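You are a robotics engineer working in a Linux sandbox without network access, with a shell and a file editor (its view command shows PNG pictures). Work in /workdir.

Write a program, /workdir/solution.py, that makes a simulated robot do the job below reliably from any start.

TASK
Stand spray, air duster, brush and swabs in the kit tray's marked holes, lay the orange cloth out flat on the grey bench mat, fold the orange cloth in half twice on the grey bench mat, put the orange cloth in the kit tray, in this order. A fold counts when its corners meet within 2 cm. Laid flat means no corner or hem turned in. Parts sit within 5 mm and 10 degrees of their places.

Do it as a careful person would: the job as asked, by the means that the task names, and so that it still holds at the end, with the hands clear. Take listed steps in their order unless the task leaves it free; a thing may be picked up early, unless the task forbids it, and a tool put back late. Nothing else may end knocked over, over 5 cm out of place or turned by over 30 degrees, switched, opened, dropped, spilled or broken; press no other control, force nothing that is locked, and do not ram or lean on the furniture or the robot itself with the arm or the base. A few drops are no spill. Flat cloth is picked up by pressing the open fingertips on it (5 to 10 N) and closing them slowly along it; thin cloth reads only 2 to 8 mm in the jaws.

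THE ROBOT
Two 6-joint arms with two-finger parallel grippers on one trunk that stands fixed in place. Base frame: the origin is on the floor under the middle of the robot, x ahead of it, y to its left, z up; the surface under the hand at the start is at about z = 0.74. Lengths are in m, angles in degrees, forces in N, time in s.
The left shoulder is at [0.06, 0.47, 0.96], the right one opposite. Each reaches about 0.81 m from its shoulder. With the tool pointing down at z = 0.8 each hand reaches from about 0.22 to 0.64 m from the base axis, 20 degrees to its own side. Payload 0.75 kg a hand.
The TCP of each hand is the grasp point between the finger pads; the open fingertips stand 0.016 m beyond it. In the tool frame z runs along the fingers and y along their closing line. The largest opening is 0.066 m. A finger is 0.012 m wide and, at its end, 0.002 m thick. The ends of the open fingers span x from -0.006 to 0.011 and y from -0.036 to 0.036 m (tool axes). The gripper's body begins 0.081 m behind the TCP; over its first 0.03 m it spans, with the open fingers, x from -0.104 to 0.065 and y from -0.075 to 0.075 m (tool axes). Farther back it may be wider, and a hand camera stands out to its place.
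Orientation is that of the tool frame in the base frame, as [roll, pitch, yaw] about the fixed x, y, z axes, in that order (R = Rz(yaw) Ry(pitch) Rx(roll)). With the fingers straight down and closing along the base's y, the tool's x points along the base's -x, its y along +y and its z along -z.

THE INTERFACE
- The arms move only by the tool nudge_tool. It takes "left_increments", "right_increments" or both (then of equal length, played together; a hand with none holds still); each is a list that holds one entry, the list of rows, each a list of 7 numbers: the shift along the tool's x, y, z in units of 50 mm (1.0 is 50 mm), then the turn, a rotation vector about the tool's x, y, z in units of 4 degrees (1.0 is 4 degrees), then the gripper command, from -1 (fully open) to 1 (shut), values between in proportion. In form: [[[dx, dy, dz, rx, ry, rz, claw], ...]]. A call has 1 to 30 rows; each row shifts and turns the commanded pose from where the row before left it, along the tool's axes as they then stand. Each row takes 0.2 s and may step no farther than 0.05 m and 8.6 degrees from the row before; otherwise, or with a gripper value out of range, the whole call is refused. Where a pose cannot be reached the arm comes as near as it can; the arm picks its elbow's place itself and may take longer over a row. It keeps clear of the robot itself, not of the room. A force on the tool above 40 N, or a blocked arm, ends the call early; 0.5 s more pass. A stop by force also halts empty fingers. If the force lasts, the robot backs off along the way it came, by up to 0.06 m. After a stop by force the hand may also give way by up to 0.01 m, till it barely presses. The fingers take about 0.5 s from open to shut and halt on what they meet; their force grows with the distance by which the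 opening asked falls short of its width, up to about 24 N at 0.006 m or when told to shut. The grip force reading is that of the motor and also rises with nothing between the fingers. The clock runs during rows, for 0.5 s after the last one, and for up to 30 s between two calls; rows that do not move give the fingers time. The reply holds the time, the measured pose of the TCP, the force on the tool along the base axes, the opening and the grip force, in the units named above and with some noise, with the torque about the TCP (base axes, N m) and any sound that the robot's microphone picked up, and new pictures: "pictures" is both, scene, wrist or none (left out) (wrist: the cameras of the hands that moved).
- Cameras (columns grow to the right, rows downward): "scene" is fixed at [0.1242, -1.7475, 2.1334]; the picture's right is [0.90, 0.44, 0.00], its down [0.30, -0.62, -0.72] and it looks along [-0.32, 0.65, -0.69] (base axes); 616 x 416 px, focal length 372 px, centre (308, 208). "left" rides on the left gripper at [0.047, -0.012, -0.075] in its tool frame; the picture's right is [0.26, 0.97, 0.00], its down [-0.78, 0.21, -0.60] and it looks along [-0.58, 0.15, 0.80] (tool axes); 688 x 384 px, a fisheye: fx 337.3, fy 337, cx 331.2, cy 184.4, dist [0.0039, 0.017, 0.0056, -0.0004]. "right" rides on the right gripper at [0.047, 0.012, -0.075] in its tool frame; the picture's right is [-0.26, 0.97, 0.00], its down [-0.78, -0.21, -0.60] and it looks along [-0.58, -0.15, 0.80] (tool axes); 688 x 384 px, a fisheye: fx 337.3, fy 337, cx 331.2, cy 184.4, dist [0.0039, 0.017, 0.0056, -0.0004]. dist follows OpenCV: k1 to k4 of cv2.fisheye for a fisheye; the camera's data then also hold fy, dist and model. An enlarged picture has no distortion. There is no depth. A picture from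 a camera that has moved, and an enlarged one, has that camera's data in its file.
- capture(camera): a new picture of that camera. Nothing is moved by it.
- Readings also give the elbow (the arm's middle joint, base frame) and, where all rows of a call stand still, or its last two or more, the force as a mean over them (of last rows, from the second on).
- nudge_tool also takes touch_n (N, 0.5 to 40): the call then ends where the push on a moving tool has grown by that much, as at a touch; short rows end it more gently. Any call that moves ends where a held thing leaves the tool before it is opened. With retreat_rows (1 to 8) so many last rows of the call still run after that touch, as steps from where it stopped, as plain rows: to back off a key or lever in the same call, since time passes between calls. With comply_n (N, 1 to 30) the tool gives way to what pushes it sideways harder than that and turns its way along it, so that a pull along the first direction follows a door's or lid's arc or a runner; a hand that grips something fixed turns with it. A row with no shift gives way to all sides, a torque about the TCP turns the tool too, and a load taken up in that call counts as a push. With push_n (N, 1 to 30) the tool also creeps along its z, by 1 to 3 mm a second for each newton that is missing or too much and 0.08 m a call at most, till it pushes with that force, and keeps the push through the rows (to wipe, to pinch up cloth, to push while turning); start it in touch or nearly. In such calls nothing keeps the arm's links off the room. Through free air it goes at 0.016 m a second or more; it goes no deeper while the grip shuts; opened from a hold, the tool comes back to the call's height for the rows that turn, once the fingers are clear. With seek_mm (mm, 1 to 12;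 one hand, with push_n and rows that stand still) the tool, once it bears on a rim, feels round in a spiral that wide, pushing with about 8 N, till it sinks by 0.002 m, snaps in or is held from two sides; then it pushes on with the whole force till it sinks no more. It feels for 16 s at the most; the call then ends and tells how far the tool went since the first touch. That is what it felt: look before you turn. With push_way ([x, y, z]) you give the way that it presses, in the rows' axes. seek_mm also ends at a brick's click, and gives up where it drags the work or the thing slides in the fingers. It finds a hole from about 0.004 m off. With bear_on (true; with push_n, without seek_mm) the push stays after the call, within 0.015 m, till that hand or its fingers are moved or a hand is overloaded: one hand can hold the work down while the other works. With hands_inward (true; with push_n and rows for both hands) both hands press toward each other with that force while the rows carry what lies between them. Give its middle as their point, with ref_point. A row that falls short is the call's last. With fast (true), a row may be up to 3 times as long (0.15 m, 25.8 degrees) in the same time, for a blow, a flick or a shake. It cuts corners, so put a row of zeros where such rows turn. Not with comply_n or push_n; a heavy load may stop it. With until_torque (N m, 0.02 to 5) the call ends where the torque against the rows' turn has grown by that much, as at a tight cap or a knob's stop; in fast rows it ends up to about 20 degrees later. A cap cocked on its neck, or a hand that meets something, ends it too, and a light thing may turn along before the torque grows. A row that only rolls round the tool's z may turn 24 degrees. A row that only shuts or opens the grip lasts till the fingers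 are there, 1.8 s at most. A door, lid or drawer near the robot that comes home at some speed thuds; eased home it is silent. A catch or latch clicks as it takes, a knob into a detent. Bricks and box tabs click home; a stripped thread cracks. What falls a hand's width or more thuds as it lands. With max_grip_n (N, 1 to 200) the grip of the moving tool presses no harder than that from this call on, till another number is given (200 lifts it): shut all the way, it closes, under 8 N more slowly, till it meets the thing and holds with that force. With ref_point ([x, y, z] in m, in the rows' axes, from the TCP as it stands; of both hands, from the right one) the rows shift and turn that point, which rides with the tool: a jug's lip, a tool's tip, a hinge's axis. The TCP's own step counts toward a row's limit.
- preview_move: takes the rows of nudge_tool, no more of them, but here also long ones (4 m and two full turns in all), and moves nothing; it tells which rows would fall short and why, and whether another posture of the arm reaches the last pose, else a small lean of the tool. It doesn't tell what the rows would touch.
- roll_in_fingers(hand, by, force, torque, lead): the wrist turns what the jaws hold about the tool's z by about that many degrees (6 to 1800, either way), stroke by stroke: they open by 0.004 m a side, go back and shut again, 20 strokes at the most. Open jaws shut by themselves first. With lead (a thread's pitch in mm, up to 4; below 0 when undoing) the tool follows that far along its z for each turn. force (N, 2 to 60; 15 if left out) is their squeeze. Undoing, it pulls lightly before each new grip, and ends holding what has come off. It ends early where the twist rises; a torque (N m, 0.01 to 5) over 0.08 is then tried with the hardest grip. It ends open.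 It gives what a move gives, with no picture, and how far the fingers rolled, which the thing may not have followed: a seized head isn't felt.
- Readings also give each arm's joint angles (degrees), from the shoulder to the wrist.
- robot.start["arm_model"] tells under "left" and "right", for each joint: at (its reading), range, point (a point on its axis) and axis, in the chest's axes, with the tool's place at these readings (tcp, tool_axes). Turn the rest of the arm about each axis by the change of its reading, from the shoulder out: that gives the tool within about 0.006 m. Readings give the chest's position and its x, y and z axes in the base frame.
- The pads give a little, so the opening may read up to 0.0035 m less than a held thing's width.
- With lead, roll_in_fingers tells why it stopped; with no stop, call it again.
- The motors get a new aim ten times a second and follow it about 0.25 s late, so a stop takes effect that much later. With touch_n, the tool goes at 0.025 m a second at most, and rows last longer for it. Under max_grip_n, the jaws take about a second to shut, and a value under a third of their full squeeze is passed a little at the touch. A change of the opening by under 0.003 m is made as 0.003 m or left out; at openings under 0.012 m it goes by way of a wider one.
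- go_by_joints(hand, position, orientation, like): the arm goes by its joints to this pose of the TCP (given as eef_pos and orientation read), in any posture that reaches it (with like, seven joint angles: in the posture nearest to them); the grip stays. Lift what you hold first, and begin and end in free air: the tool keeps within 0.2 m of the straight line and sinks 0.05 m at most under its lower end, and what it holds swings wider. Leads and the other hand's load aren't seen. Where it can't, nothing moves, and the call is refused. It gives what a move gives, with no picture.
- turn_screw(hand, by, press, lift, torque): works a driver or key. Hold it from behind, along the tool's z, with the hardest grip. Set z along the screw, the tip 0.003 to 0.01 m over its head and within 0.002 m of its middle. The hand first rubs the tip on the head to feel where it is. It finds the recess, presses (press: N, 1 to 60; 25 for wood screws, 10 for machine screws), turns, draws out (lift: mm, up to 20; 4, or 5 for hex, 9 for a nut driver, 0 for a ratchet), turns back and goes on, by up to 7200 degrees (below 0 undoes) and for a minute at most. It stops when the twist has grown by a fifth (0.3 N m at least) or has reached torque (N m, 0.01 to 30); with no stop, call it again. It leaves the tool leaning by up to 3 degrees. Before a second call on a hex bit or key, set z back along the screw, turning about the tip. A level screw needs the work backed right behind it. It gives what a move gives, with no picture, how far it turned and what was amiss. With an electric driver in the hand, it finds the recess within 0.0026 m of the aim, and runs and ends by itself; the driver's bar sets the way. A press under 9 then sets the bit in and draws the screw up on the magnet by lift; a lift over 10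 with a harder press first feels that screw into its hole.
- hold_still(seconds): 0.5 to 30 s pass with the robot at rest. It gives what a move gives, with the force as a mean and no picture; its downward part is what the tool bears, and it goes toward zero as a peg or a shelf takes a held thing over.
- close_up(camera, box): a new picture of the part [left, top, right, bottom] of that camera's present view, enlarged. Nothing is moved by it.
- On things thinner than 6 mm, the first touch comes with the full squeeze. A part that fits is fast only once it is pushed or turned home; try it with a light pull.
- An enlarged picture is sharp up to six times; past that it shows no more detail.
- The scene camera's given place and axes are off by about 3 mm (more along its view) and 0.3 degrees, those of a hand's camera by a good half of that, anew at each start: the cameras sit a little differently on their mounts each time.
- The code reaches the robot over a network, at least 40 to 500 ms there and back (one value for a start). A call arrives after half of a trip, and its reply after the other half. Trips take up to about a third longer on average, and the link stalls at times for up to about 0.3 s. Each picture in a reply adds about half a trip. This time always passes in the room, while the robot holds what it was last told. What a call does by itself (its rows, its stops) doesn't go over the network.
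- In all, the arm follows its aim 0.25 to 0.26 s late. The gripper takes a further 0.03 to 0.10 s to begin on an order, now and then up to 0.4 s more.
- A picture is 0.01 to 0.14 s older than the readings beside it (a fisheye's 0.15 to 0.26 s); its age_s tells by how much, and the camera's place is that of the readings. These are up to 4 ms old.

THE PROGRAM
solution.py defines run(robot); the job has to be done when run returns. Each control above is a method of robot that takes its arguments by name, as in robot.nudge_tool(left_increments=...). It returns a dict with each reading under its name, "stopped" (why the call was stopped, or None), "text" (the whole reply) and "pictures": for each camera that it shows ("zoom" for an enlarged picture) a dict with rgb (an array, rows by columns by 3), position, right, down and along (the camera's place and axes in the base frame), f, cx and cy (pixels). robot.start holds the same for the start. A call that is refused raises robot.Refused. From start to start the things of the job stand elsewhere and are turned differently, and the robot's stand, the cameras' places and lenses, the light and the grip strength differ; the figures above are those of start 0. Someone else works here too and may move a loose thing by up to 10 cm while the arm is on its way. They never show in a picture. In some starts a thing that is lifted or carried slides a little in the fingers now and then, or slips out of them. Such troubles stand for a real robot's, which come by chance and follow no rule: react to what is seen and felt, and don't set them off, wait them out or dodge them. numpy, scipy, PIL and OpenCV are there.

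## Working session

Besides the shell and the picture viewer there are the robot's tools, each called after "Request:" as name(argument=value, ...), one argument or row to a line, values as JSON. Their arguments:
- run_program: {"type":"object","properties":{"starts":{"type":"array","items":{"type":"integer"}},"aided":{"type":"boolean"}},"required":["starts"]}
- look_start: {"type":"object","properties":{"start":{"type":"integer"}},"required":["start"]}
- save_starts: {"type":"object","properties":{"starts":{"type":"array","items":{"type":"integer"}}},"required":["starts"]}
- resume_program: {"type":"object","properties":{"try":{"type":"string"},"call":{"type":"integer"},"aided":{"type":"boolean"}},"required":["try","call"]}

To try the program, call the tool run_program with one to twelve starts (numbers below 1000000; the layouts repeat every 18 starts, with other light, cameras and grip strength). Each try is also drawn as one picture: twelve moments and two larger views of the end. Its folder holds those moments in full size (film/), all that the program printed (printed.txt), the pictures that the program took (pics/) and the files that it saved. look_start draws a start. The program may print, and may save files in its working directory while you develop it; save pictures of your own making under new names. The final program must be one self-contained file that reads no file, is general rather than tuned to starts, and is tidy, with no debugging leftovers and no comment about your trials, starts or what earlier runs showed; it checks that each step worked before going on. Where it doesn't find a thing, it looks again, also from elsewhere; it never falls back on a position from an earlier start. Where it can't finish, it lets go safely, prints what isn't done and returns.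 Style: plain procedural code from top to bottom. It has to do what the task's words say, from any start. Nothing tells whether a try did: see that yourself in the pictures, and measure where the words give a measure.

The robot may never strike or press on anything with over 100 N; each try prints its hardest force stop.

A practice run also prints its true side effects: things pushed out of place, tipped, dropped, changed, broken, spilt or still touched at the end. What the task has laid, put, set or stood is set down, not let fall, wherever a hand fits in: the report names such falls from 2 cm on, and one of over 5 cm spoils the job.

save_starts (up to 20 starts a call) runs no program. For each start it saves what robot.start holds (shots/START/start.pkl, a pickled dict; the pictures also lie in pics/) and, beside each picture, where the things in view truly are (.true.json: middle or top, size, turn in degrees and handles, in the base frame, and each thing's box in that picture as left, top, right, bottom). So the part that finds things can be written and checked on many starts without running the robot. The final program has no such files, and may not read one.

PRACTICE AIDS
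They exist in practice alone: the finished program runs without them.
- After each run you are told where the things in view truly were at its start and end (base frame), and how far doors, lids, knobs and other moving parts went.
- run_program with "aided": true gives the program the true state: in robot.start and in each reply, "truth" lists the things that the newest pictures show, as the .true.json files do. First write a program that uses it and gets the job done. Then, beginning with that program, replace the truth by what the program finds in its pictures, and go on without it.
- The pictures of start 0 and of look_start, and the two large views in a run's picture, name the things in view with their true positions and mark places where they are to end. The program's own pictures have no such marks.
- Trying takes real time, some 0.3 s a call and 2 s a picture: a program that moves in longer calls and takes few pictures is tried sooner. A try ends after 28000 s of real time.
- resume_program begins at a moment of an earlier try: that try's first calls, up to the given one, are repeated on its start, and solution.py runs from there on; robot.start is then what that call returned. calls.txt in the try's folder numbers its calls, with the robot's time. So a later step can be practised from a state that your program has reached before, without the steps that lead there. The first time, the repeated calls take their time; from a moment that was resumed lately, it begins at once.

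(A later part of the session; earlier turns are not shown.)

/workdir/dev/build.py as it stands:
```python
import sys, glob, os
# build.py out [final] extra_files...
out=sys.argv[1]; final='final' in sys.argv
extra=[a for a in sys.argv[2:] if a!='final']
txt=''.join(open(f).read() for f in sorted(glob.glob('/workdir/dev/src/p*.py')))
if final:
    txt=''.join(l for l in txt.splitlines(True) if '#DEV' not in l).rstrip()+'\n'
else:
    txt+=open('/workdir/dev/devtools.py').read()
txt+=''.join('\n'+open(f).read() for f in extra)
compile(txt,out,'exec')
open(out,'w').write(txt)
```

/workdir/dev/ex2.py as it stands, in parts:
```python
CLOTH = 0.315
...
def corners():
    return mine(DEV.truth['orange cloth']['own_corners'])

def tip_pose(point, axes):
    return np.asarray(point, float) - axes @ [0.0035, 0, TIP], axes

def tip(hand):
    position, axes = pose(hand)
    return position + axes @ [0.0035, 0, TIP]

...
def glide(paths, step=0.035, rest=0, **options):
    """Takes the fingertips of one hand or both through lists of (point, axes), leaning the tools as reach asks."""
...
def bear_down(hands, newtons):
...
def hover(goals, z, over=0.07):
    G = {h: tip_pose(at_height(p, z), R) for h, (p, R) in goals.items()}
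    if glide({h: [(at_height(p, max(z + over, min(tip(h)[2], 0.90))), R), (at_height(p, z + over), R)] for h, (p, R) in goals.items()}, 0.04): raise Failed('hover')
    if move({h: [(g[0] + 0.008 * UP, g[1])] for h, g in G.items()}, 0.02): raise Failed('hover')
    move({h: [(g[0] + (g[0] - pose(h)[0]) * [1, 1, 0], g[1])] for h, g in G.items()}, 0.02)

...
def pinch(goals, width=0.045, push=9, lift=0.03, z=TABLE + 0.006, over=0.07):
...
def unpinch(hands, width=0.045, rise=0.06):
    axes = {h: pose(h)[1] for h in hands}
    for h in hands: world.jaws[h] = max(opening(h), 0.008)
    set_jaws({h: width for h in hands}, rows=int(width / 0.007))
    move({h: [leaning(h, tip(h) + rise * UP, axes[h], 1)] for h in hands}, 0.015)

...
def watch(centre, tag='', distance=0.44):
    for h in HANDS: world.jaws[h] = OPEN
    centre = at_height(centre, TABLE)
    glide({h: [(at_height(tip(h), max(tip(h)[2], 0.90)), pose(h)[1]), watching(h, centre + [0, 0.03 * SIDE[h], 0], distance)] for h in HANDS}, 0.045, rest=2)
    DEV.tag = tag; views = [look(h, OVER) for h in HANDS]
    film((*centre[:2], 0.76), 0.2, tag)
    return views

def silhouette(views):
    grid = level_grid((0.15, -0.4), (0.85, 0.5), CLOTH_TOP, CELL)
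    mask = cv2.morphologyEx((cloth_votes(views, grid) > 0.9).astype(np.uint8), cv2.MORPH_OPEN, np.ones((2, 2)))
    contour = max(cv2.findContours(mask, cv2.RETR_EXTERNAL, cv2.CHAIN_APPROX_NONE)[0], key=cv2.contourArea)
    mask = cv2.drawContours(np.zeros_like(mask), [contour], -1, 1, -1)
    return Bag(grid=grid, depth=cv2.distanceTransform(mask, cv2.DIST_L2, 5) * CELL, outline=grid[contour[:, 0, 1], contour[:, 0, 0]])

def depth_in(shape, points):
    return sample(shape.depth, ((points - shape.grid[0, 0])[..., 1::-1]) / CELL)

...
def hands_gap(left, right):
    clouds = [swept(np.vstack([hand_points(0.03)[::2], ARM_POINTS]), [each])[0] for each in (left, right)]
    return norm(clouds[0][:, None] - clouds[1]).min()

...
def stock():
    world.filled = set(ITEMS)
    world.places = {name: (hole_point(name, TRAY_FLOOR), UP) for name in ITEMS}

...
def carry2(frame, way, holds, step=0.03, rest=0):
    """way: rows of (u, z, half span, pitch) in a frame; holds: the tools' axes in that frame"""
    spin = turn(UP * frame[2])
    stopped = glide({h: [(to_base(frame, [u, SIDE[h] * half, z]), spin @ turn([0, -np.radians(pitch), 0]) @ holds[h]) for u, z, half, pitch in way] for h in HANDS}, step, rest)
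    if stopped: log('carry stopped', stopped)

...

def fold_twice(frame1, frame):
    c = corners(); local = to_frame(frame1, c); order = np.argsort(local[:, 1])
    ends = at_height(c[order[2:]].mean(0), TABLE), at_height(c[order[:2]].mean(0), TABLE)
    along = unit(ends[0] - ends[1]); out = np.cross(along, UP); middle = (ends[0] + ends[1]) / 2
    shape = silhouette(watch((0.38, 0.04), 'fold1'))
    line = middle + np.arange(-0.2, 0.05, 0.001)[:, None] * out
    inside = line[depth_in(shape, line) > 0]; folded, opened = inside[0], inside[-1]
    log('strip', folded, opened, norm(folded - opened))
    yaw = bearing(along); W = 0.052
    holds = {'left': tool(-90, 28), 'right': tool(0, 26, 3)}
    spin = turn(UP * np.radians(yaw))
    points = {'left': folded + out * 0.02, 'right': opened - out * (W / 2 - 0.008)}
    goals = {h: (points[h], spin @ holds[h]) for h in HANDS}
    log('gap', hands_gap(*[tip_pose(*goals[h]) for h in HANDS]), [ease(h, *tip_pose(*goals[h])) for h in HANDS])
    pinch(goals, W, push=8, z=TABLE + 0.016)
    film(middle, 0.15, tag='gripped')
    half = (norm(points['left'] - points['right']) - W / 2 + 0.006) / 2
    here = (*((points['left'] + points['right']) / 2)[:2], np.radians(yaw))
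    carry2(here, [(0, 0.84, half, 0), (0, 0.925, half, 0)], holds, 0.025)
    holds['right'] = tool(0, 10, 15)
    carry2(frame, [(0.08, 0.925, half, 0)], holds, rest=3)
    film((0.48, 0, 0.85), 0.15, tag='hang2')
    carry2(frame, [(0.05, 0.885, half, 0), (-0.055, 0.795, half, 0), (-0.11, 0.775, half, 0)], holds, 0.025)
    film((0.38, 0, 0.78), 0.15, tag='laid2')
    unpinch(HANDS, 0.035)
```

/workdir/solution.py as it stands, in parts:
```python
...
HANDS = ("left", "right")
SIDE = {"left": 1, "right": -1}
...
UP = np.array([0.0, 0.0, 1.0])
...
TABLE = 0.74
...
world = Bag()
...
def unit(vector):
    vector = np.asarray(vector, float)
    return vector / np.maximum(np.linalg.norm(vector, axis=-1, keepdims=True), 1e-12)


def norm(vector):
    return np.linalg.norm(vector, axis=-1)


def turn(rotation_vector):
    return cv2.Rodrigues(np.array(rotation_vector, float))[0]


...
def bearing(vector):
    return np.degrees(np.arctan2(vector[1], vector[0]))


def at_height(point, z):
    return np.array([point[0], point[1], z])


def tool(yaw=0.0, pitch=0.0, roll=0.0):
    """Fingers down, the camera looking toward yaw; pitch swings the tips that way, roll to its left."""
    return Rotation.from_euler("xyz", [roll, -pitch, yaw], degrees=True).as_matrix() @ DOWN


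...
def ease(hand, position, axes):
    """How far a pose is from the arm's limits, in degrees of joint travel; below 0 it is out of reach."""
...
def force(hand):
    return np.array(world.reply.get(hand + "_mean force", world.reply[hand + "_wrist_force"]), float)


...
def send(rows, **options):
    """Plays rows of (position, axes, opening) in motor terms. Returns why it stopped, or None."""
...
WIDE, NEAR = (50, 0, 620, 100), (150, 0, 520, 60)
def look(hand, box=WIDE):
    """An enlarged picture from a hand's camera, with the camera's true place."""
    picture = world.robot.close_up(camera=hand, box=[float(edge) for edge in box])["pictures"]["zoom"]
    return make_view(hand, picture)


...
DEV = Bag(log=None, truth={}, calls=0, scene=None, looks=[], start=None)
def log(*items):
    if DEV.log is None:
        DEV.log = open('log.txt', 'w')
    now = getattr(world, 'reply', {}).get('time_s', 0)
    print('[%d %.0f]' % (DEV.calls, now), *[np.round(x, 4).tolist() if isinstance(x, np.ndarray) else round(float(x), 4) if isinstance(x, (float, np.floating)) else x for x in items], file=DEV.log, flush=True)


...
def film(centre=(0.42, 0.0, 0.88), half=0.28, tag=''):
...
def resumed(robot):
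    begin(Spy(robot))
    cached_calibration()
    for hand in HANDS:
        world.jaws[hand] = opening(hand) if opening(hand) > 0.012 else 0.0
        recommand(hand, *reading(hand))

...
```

View /workdir/pics/m.png

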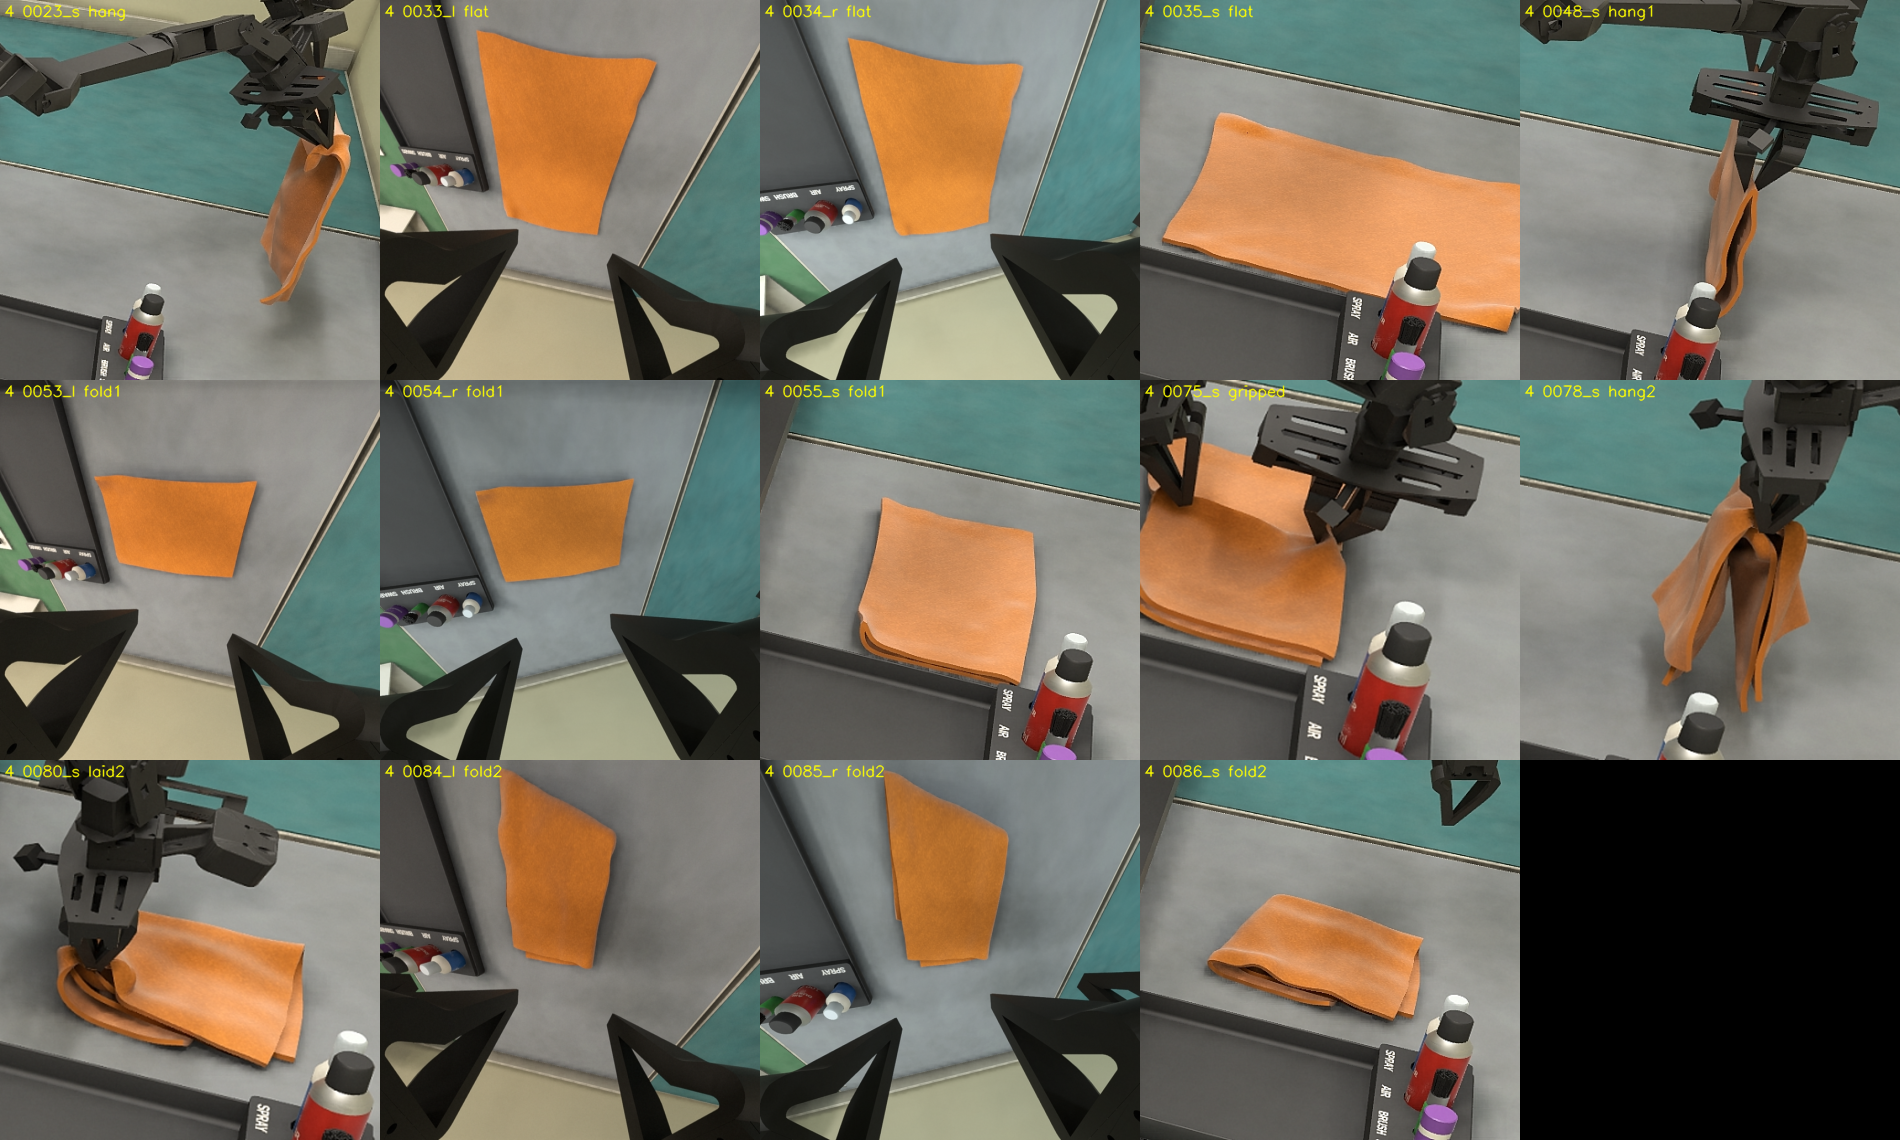

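```bash
cd /workdir
python3 - <<'EOF'
s=open('dev/ex2.py').read()
s=s[:s.index('def fold_twice')]
s+='''def lay_strip(frame):
    half = CLOTH / 2 - 0.018 + 0.007
    holds = {h: tool(-90 * SIDE[h], 5) for h in HANDS}
    carry2((0.43, 0.06, frame[2] / 2), [(-0.02, 0.915, half, 0)], holds)
    carry2(frame, [(-0.095, 0.91, half, 0)], holds, rest=3)
    film((0.42, 0.15, 0.85), 0.2, tag='hang1')
    carry2(frame, [(-0.065, 0.875, half, 0), (0.04, 0.785, half, 0), (0.085, 0.76, half, 0)], holds, 0.025)
    unpinch(HANDS, 0.035)

def strip_points(views):
    c = corners(); order = np.argsort(c[:, 0])
    ends = at_height(c[order[2:]].mean(0), TABLE), at_height(c[order[:2]].mean(0), TABLE)
    along = unit(ends[0] - ends[1]); out = np.cross(UP, along); middle = (ends[0] + ends[1]) / 2
    shape = silhouette(views)
    line = middle + np.arange(-0.2, 0.05, 0.001)[:, None] * out
    inside = line[depth_in(shape, line) > 0.001]
    log('strip', inside[0], inside[-1], norm(inside[0] - inside[-1]))
    return inside[0], inside[-1], along, out

def fold_twice(folded, opened, along, out, frame, inset=0.004, expose=0.0):
    yaw = bearing(along); W = 0.05
    holds = {'left': tool(-90, 28), 'right': tool(90, 30)}
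    spin = turn(UP * np.radians(yaw))
    points = {'right': folded + out * 0.02, 'left': opened - out * inset}
    goals = {h: (points[h], spin @ holds[h]) for h in HANDS}
    log('gap', hands_gap(*[tip_pose(*goals[h]) for h in HANDS]), [ease(h, *tip_pose(*goals[h])) for h in HANDS])
    if expose:
        world.jaws['left'] = W
        hover({'left': (opened - out * 0.016, goals['left'][1])}, TABLE + 0.014)
        bear_down(['left'], 4); a = tip('left')
        send({'left': [(world.command['left'][0] - out * d, world.command['left'][1], W) for d in np.linspace(0, expose, 5)[1:]]})
        log('exposed', (tip('left') - a) * 1000, force('left'))
        glide({'left': [(tip('left') + 0.02 * UP, goals['left'][1]), (points['left'] + 0.05 * UP, goals['left'][1])]}, 0.02)
        DEV.tag = 'exposed'; look('left', NEAR); film(opened, 0.1, 'exposed')
    pinch(goals, W, push=9, z=TABLE + 0.012)
    look('left', NEAR); film((folded + opened) / 2, 0.15, tag='gripped')
    half = norm(points['left'] - points['right']) / 2 + 0.004
    here = (*((points['left'] + points['right']) / 2)[:2], np.radians(yaw))
    carry2(here, [(0, 0.84, half, 0), (0, 0.92, half, 0)], holds, 0.025)
    carry2(frame, [(0.08, 0.92, half, 0)], holds, rest=3)
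    film((0.48, 0, 0.85), 0.15, tag='hang2')
    carry2(frame, [(0.05, 0.885, half, 0), (-0.055, 0.795, half, 15), (-0.11, 0.772, half, 20)], holds, 0.025)
    film((0.38, 0, 0.78), 0.15, tag='laid2')
    unpinch(HANDS, 0.035)

def spread_of_corners():
    c = corners()[:, :2]
    log('apart', np.round(1000 * (c - c.mean(0))).tolist(), 'max', norm(c[:, None] - c).max())
'''
open('dev/ex2.py','w').write(s)
EOF
cat > dev/e14.py <<'EOF'
def steps():
    stock()
    lay_strip((0.41, 0.08, -np.pi / 2))
    strip = strip_points(watch((0.41, 0.08), 'fold1'))
    fold_twice(*strip, (0.42, 0.02, 0.0), inset=0.007, expose=0.018)
    watch((0.38, 0.02), 'fold2', 0.32); spread_of_corners()

def run(robot):
    resumed(robot)
    try:
        steps()
    except Failed as e:
        print('FAILED', e)
EOF
python3 dev/build.py solution.py dev/ex2.py dev/e14.py; sed -n 290,295p runs/032_start4/calls.txt
```

```text
290 383.4 s nudge_tool
291 390.6 s nudge_tool
292 392.5 s nudge_tool
293 394.8 s nudge_tool
294 396.8 s nudge_tool
295 396.9 s close_up
```

```bash
cd /workdir && ls dev dev/src && wc -l dev/src/* dev/ex2.py dev/e14.py
```

```text
dev:
an1.py
an10.py
an11.py
an12.py
an13.py
an14.py
an15.py
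an16.py
an17.py
an18.py
an19.py
an2.py
an20.py
an3.py
an4.py
an5.py
an6.py
an7.py
an8.py
an9.py
ba.pkl
ba2.pkl
base0.py
build.py
cache
devtools.py
e1.py
e10.py
e11.py
e12.py
e13.py
e14.py
e2.py
e3.py
e4.py
e5.py
e6.py
e7.py
e8.py
e9.py
edges.py
ex.py
ex2.py
fit6.pkl
geo.py
lg.py
lib.py
looks.py
m.png
m2.png
mont.py
off.py
scenes0.png
scenes1.png
src
t_cal.py
wr0.png
x0.pkl
x15.pkl
x6.pkl

dev/src:
p10_base.py
p20_move.py
p30_look.py
p35_survey.py
p40_things.py
p45_room.py
p50_items.py
  185 dev/src/p10_base.py
  118 dev/src/p20_move.py
  350 dev/src/p30_look.py
   34 dev/src/p35_survey.py
  166 dev/src/p40_things.py
  137 dev/src/p45_room.py
  351 dev/src/p50_items.py
  281 dev/ex2.py
   13 dev/e14.py
 1635 total
```

```bash
cd /workdir && cat dev/ex2.py dev/e14.py
```

```text
CLOTH = 0.315
CLOTH_TOP = TABLE + 0.004
CELL = 0.002
ARM_POINTS = box_points((-0.03, 0.03), (-0.03, 0.03), (-0.23, -0.11))[::3]

def corners():
    return mine(DEV.truth['orange cloth']['own_corners'])

def tip_pose(point, axes):
    return np.asarray(point, float) - axes @ [0.0035, 0, TIP], axes

def tip(hand):
    position, axes = pose(hand)
    return position + axes @ [0.0035, 0, TIP]

def leaning(hand, point, axes, margin=2):
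    """The pose with the fingertips at a point and the tool leant toward the shoulder no more than reach asks."""
    hinge = np.cross(unit(at_height(point - SHOULDER[hand], 0)), UP)
    best = None
    for lean in np.radians(sorted(range(-30, 76, 2), key=lambda angle: abs(angle - 0.1))):
        goal = tip_pose(point, turn(hinge * lean) @ axes)
        spare = ease(hand, *goal)
        if spare > margin:
            return goal
        if best is None or spare > best[0]:
            best = spare, goal
    log('no lean reaches', hand, point, best[0])
    return best[1]

def glide(paths, step=0.035, rest=0, **options):
    """Takes the fingertips of one hand or both through lists of (point, axes), leaning the tools as reach asks."""
    last = {hand: (tip(hand), pose(hand)[1]) for hand in paths}
    poses = {hand: [] for hand in paths}
    for goals in zip(*paths.values()):
        goals = {hand: (np.asarray(goal[0], float), goal[1]) for hand, goal in zip(paths, goals)}
        count = 1 + int(max(max(norm(goal[0] - last[hand][0]) / (1.9 * step), norm(tool_angles(hand, goal[1]) - tool_angles(hand, last[hand][1])) / 14) for hand, goal in goals.items()))
        for hand, goal in goals.items():
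            poses[hand] += [leaning(hand, *each) for each in between(hand, last[hand], goal, np.arange(1, count + 1) / count)]
        last = goals
    return move(poses, step, rest, **options)

def bear_down(hands, newtons):
    for _ in range(12):
        rows = {}
        for hand in hands:
            short = newtons - force(hand)[2]
            if short > 0.2 * newtons:
                position, axes = world.command[hand]
                way = UP + 0.5 * unit(at_height(position - SHOULDER[hand], 0)) * (short < newtons - 2.5)
                rows[hand] = [(position - way * min(0.004, short * 0.0006), axes, world.jaws[hand])]
        if not rows:
            return
        send(rows)

def hover(goals, z, over=0.07):
    G = {h: tip_pose(at_height(p, z), R) for h, (p, R) in goals.items()}
    if glide({h: [(at_height(p, max(z + over, min(tip(h)[2], 0.90))), R), (at_height(p, z + over), R)] for h, (p, R) in goals.items()}, 0.04): raise Failed('hover')
    if move({h: [(g[0] + 0.008 * UP, g[1])] for h, g in G.items()}, 0.02): raise Failed('hover')
    move({h: [(g[0] + (g[0] - pose(h)[0]) * [1, 1, 0], g[1])] for h, g in G.items()}, 0.02)

def shut(hands, push, step=0.005):
    for k in range(4):
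        bear_down(hands, push)
        w = max(opening(h) for h in hands)
        widths = [*np.arange(w - step, 0.011, -step), 0.0]
        if not send({h: [(*world.command[h], x) for x in widths] for h in hands}): break

def pinch(goals, width=0.045, push=9, lift=0.03, z=TABLE + 0.006, over=0.07):
    hands = list(goals)
    for h in hands: world.jaws[h] = width
    hover(goals, z, over)
    bear_down(hands, push)
    before = {h: ((tip(h) - at_height(goals[h][0], TABLE)) * 1000).round(1).tolist() + [force(h)[2]] for h in hands}
    shut(hands, push)
    closed = {h: ((tip(h) - at_height(goals[h][0], TABLE)) * 1000).round(1).tolist() + [force(h)[2], opening(h)] for h in hands}
    move({h: [leaning(h, tip(h) + lift * UP, goals[h][1], 1)] for h in hands}, 0.012)
    for h in hands: log('pinch', h, width, before[h], np.array(closed[h]), 'lifted', opening(h))

def sure_pinch(goals, width=0.045, **kw):
    todo = dict(goals)
    for k in range(3):
        pinch(todo, width + 0.007 * k, over=0.07 if k == 0 else 0.02, **kw)
        todo = {h: g for h, g in todo.items() if opening(h) < 0.0015}
        if not todo: return
    raise Failed('pinch')

def holding(*hands):
    log('holding', [opening(h) for h in hands])

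def unpinch(hands, width=0.045, rise=0.06):
    axes = {h: pose(h)[1] for h in hands}
    for h in hands: world.jaws[h] = max(opening(h), 0.008)
    set_jaws({h: width for h in hands}, rows=int(width / 0.007))
    move({h: [leaning(h, tip(h) + rise * UP, axes[h], 1)] for h in hands}, 0.015)

OVER = (40, 0, 630, 60)

def watching(hand, centre, distance):
    """A pose whose camera has a point in the middle of what the fingers leave free."""
    for lean in range(14, 50, 2):
        hinge = np.cross(unit(at_height(centre - SHOULDER[hand], 0) - [0.1, 0, 0]), UP)
        axes = turn(hinge * np.radians(lean)) @ tool(-10 * SIDE[hand])
        position = centre - axes @ [0.047 + 0.03, 0, distance - 0.075]
        if ease(hand, position, axes) > 3: break
    return position + axes @ [0.0035, 0, TIP], axes

def watch(centre, tag='', distance=0.44):
    for h in HANDS: world.jaws[h] = OPEN
    centre = at_height(centre, TABLE)
    glide({h: [(at_height(tip(h), max(tip(h)[2], 0.90)), pose(h)[1]), watching(h, centre + [0, 0.03 * SIDE[h], 0], distance)] for h in HANDS}, 0.045, rest=2)
    DEV.tag = tag; views = [look(h, OVER) for h in HANDS]
    film((*centre[:2], 0.76), 0.2, tag)
    return views

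def silhouette(views):
    grid = level_grid((0.15, -0.4), (0.85, 0.5), CLOTH_TOP, CELL)
    mask = cv2.morphologyEx((cloth_votes(views, grid) > 0.9).astype(np.uint8), cv2.MORPH_OPEN, np.ones((2, 2)))
    contour = max(cv2.findContours(mask, cv2.RETR_EXTERNAL, cv2.CHAIN_APPROX_NONE)[0], key=cv2.contourArea)
    mask = cv2.drawContours(np.zeros_like(mask), [contour], -1, 1, -1)
    return Bag(grid=grid, depth=cv2.distanceTransform(mask, cv2.DIST_L2, 5) * CELL, outline=grid[contour[:, 0, 1], contour[:, 0, 0]])

def depth_in(shape, points):
    return sample(shape.depth, ((points - shape.grid[0, 0])[..., 1::-1]) / CELL)

def pinches(hand, shape, point, along, width=0.045):
    """Ways to pinch the cloth close to a point of its outline, the best first."""
    near = level_grid(point[:2] - 0.05, point[:2] + 0.05, TABLE, CELL).reshape(-1, 3)
    inward = unit(at_height(near[(depth_in(shape, near) > 0) & (norm(near - point) < 0.05)].mean(0) - point, 0))
    found = []
    for yaw in np.arange(-165, 166, 15) - 45 * SIDE[hand]:
        half = heading(yaw + 90) * width / 2
        fits = near[np.minimum(depth_in(shape, near + half), depth_in(shape, near - half)) > 0.009]
        if not len(fits): continue
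        centre = fits[np.argmin(norm(fits - point))]
        for pitch in (0, 10, -10, 20, -20, 30):
            goal = tip_pose(centre, tool(yaw, pitch))
            if min(ease(hand, *goal), ease(hand, goal[0] + 0.02 * UP, goal[1])) > 3 and room(swept(hand_points(width), [goal]), cloth=False).min() > 0.012:
                cost = norm(centre - point) + 0.03 * (heading(yaw + 90) @ inward) ** 2 + 0.0001 * abs(pitch - 5) + 0.00008 * max(0, abs(yaw + 45 * SIDE[hand]) - 60)
                found.append(Bag(cost=cost, point=centre, yaw=yaw, pitch=pitch, axes=goal[1], tips=(centre + half, centre - half)))
                break
    return sorted(found, key=lambda each: each.cost)

def hands_gap(left, right):
    clouds = [swept(np.vstack([hand_points(0.03)[::2], ARM_POINTS]), [each])[0] for each in (left, right)]
    return norm(clouds[0][:, None] - clouds[1]).min()

def pair(shape, points):
    ways = {h: pinches(h, shape, points[h], unit(points['left'] - points['right'])) for h in HANDS}
    for left, right in sorted(product(*ways.values()), key=lambda p: p[0].cost + p[1].cost):
        swing = 90 - bearing(left.point - right.point)
        if max(abs(w.yaw + swing + 45 * SIDE[h]) for h, w in zip(HANDS, (left, right))) < 135 and hands_gap(tip_pose(left.point, left.axes), tip_pose(right.point, right.axes)) > 0.03:
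            log('pair', [(w.point, w.yaw, w.pitch) for w in (left, right)], swing)
            return dict(zip(HANDS, (left, right))), swing
    raise Failed('no pair %s' % {h: len(w) for h, w in ways.items()})

def carry_both(way, yaws, step=0.03, rest=0):
    """way: rows of (x, y, z, half span, pitch about y)"""
    stopped = glide({h: [([x, y + SIDE[h] * half, z], turn([0, -np.radians(pitch), 0]) @ tool(yaws[h])) for x, y, z, half, pitch in way] for h in HANDS}, step, rest)
    if stopped: log('carry stopped', stopped)

def stretch(x, y, z, half, yaws, most):
    for h in np.arange(half, most, 0.005):
        carry_both([(x, y, z, h, 0)], yaws)
        log('stretch', h * 2, norm(tip('left') - tip('right')), force('left')[1], force('right')[1], [opening(h) for h in HANDS])
        if force('right')[1] - force('left')[1] > 14: break
    return h

def spread_round(shape, points, yc, span=None, tag=''):
    grips, swing = pair(shape, points)
    sure_pinch({h: (g.point, g.axes) for h, g in grips.items()})
    yaws = {h: g.yaw + swing for h, g in grips.items()}
    inner = min(norm(a - b) for a in grips['left'].tips for b in grips['right'].tips)
    slack = 0 if span is None else span - norm(points['left'] - points['right'])
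    half = (inner + slack) / 2 + 0.005
    middle = (grips['left'].point + grips['right'].point) / 2
    outward = np.cross(grips['left'].point - grips['right'].point, UP) @ (shape.outline.mean(0) - middle) < 0
    log('round', inner, slack, half, outward)
    glide({h: [(at_height(g.point, 0.90), g.axes)] for h, g in grips.items()}, 0.03)
    return yaws, half, outward

def stock():
    world.filled = set(ITEMS)
    world.places = {name: (hole_point(name, TRAY_FLOOR), UP) for name in ITEMS}

def tauten(spots, push=4, pull=0.03):
    along = unit(spots['left'] - spots['right'])
    for h in HANDS: world.jaws[h] = 0.0
    axes = {h: max((leaning(h, spots[h] + k * along * SIDE[h] * pull + 0.02 * UP, tool(-25 * SIDE[h]), 4)[1] for k in (0, 1)), key=lambda R: R[2, 2]) for h in HANDS}
    hover({h: (spots[h], axes[h]) for h in HANDS}, TABLE + 0.008, 0.04)
    bear_down(HANDS, push)
    before = {h: tip(h) for h in HANDS}
    for k in range(2):
        send({h: [(world.command[h][0] + along * SIDE[h] * d, world.command[h][1], 0.0) for d in np.arange(1, 4) * pull / 6] for h in HANDS})
        log('pull', [(((tip(h) - before[h]) * 1000).round(1), force(h)) for h in HANDS])
    glide({h: [(tip(h) + 0.05 * UP, axes[h])] for h in HANDS}, 0.025)

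def sides():
    c = corners()
    log('sides', norm(c - np.roll(c, 1, 0)), 'diagonals', norm(c[:2] - c[2:]), DEV.truth['orange cloth']['lies_open'], DEV.truth['orange cloth']['top_z'])

def named():
    """near-right, near-left, far-left, far-right"""
    c = corners(); m = c.mean(0)
    return np.array([at_height(c[np.argmax((c - m) @ heading(a))], TABLE) for a in (225, 135, 45, 315)])

def carry2(frame, way, holds, step=0.03, rest=0):
    """way: rows of (u, z, half span, pitch) in a frame; holds: the tools' axes in that frame"""
    spin = turn(UP * frame[2])
    stopped = glide({h: [(to_base(frame, [u, SIDE[h] * half, z]), spin @ turn([0, -np.radians(pitch), 0]) @ holds[h]) for u, z, half, pitch in way] for h in HANDS}, step, rest)
    if stopped: log('carry stopped', stopped)

def smooth_off(outward, width=0.05, push=4, extra=0.008):
    move({h: [tip_pose(at_height(tip(h), TABLE + 0.006), pose(h)[1])] for h in HANDS}, 0.012)
    bear_down(HANDS, push)
    shift = {h: sum(way * (abs(pose(h)[1][:, 1] @ way) * width / 2 + extra) for way in (outward, np.array([0, SIDE[h], 0]))) for h in HANDS}
    shares = np.arange(1, 9) / 8
    send({h: [(world.command[h][0] + shift[h] * s, world.command[h][1], 0.006 + (width - 0.006) * max(s - 0.125, 0) / 0.875) for s in shares] for h in HANDS})
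    for h in HANDS: log('smoothed', tip(h), force(h))
    glide({h: [(tip(h) + 0.06 * UP, pose(h)[1])] for h in HANDS}, 0.02)

def fold_once(frame):
    q = named(); mids = {'right': (q[0] + q[3]) / 2, 'left': (q[1] + q[2]) / 2}
    e = unit(mids['left'] - mids['right']); yaw = bearing(e) - 90
    half = CLOTH / 2 - 0.018 + 0.007
    holds = {h: tool(-90 * SIDE[h], 12) for h in HANDS}
    sure_pinch({h: (mids[h] - e * SIDE[h] * 0.018, turn(UP * np.radians(yaw)) @ holds[h]) for h in HANDS}, 0.05)
    here = (*q.mean(0)[:2], np.radians(yaw))
    carry2(here, [(0, 0.84, half, 0), (0, 0.91, half, 0)], holds, 0.025)
    carry2(frame, [(0.08, 0.91, half, 0)], holds, rest=3)
    film((0.48, 0, 0.85), 0.2, tag='hang1')
    carry2(frame, [(0.05, 0.875, half, 0), (-0.055, 0.785, half, 0), (-0.11, 0.76, half, 0)], holds, 0.025)
    unpinch(HANDS, 0.035)

def lay_strip(frame):
    half = CLOTH / 2 - 0.018 + 0.007
    holds = {h: tool(-90 * SIDE[h], 5) for h in HANDS}
    carry2((0.43, 0.06, frame[2] / 2), [(-0.02, 0.915, half, 0)], holds)
    carry2(frame, [(-0.095, 0.91, half, 0)], holds, rest=3)
    film((0.42, 0.15, 0.85), 0.2, tag='hang1')
    carry2(frame, [(-0.065, 0.875, half, 0), (0.04, 0.785, half, 0), (0.085, 0.76, half, 0)], holds, 0.025)
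    unpinch(HANDS, 0.035)

def strip_points(views):
    c = corners(); order = np.argsort(c[:, 0])
    ends = at_height(c[order[2:]].mean(0), TABLE), at_height(c[order[:2]].mean(0), TABLE)
    along = unit(ends[0] - ends[1]); out = np.cross(UP, along); middle = (ends[0] + ends[1]) / 2
    shape = silhouette(views)
    line = middle + np.arange(-0.2, 0.05, 0.001)[:, None] * out
    inside = line[depth_in(shape, line) > 0.001]
    log('strip', inside[0], inside[-1], norm(inside[0] - inside[-1]))
    return inside[0], inside[-1], along, out

def fold_twice(folded, opened, along, out, frame, inset=0.004, expose=0.0):
    yaw = bearing(along); W = 0.05
    holds = {'left': tool(-90, 28), 'right': tool(90, 30)}
    spin = turn(UP * np.radians(yaw))
    points = {'right': folded + out * 0.02, 'left': opened - out * inset}
    goals = {h: (points[h], spin @ holds[h]) for h in HANDS}
    log('gap', hands_gap(*[tip_pose(*goals[h]) for h in HANDS]), [ease(h, *tip_pose(*goals[h])) for h in HANDS])
    if expose:
        world.jaws['left'] = W
        hover({'left': (opened - out * 0.016, goals['left'][1])}, TABLE + 0.014)
        bear_down(['left'], 4); a = tip('left')
        send({'left': [(world.command['left'][0] - out * d, world.command['left'][1], W) for d in np.linspace(0, expose, 5)[1:]]})
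        log('exposed', (tip('left') - a) * 1000, force('left'))
        glide({'left': [(tip('left') + 0.02 * UP, goals['left'][1]), (points['left'] + 0.05 * UP, goals['left'][1])]}, 0.02)
        DEV.tag = 'exposed'; look('left', NEAR); film(opened, 0.1, 'exposed')
    pinch(goals, W, push=9, z=TABLE + 0.012)
    look('left', NEAR); film((folded + opened) / 2, 0.15, tag='gripped')
    half = norm(points['left'] - points['right']) / 2 + 0.004
    here = (*((points['left'] + points['right']) / 2)[:2], np.radians(yaw))
    carry2(here, [(0, 0.84, half, 0), (0, 0.92, half, 0)], holds, 0.025)
    carry2(frame, [(0.08, 0.92, half, 0)], holds, rest=3)
    film((0.48, 0, 0.85), 0.15, tag='hang2')
    carry2(frame, [(0.05, 0.885, half, 0), (-0.055, 0.795, half, 15), (-0.11, 0.772, half, 20)], holds, 0.025)
    film((0.38, 0, 0.78), 0.15, tag='laid2')
    unpinch(HANDS, 0.035)

def spread_of_corners():
    c = corners()[:, :2]
    log('apart', np.round(1000 * (c - c.mean(0))).tolist(), 'max', norm(c[:, None] - c).max())
def steps():
    stock()
    lay_strip((0.41, 0.08, -np.pi / 2))
    strip = strip_points(watch((0.41, 0.08), 'fold1'))
    fold_twice(*strip, (0.42, 0.02, 0.0), inset=0.007, expose=0.018)
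    watch((0.38, 0.02), 'fold2', 0.32); spread_of_corners()

def run(robot):
    resumed(robot)
    try:
        steps()
    except Failed as e:
        print('FAILED', e)
```

Request:
resume_program(
  try="032_start4",
  call=294,
  aided=true,
)

```text
start 4: the program ran to its end; ended at 475 s after 42 calls; force stops 0; side effects: none; picture: runs/033_start4/film.png
truly, at the start (base frame, m): screen spray bottle middle [0.259, 0.098, 0.795], turned 136.0 degrees; air duster can middle [0.602, 0.207, 0.802], turned -110.0 degrees; keyboard brush middle [0.29, 0.163, 0.788], turned -58.0 degrees; swab tube middle [0.378, 0.142, 0.783], turned -144.0 degrees; orange cloth middle [0.449, -0.031, 0.759], its own corners [[0.348, 0.009, 0.767], [0.433, -0.053, 0.743], [0.527, -0.183, 0.748], [0.535, 0.1, 0.745]], 38% lying open; grey bench mat top [0.484, -0.048, 0.74], turned -90.0 degrees; kit tray top [0.315, -0.29, 0.744], turned -90.0 degrees; kit tray middle [0.355, -0.29, 0.757], turned -90.0 degrees
truly, at the end (base frame, m): screen spray bottle middle [0.473, -0.211, 0.799], turned 98.0 degrees; air duster can middle [0.471, -0.267, 0.806], turned -105.0 degrees; keyboard brush middle [0.471, -0.323, 0.792], turned -67.0 degrees; swab tube middle [0.471, -0.371, 0.787], turned -132.0 degrees; orange cloth middle [0.39, -0.023, 0.756], its own corners [[0.442, 0.083, 0.743], [0.404, -0.015, 0.743], [0.501, -0.066, 0.743], [0.447, 0.091, 0.745]], 34% lying open; grey bench mat top [0.484, -0.048, 0.74], turned -90.0 degrees; kit tray top [0.315, -0.29, 0.744], turned -90.0 degrees; kit tray middle [0.355, -0.29, 0.757], turned -90.0 degrees
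```

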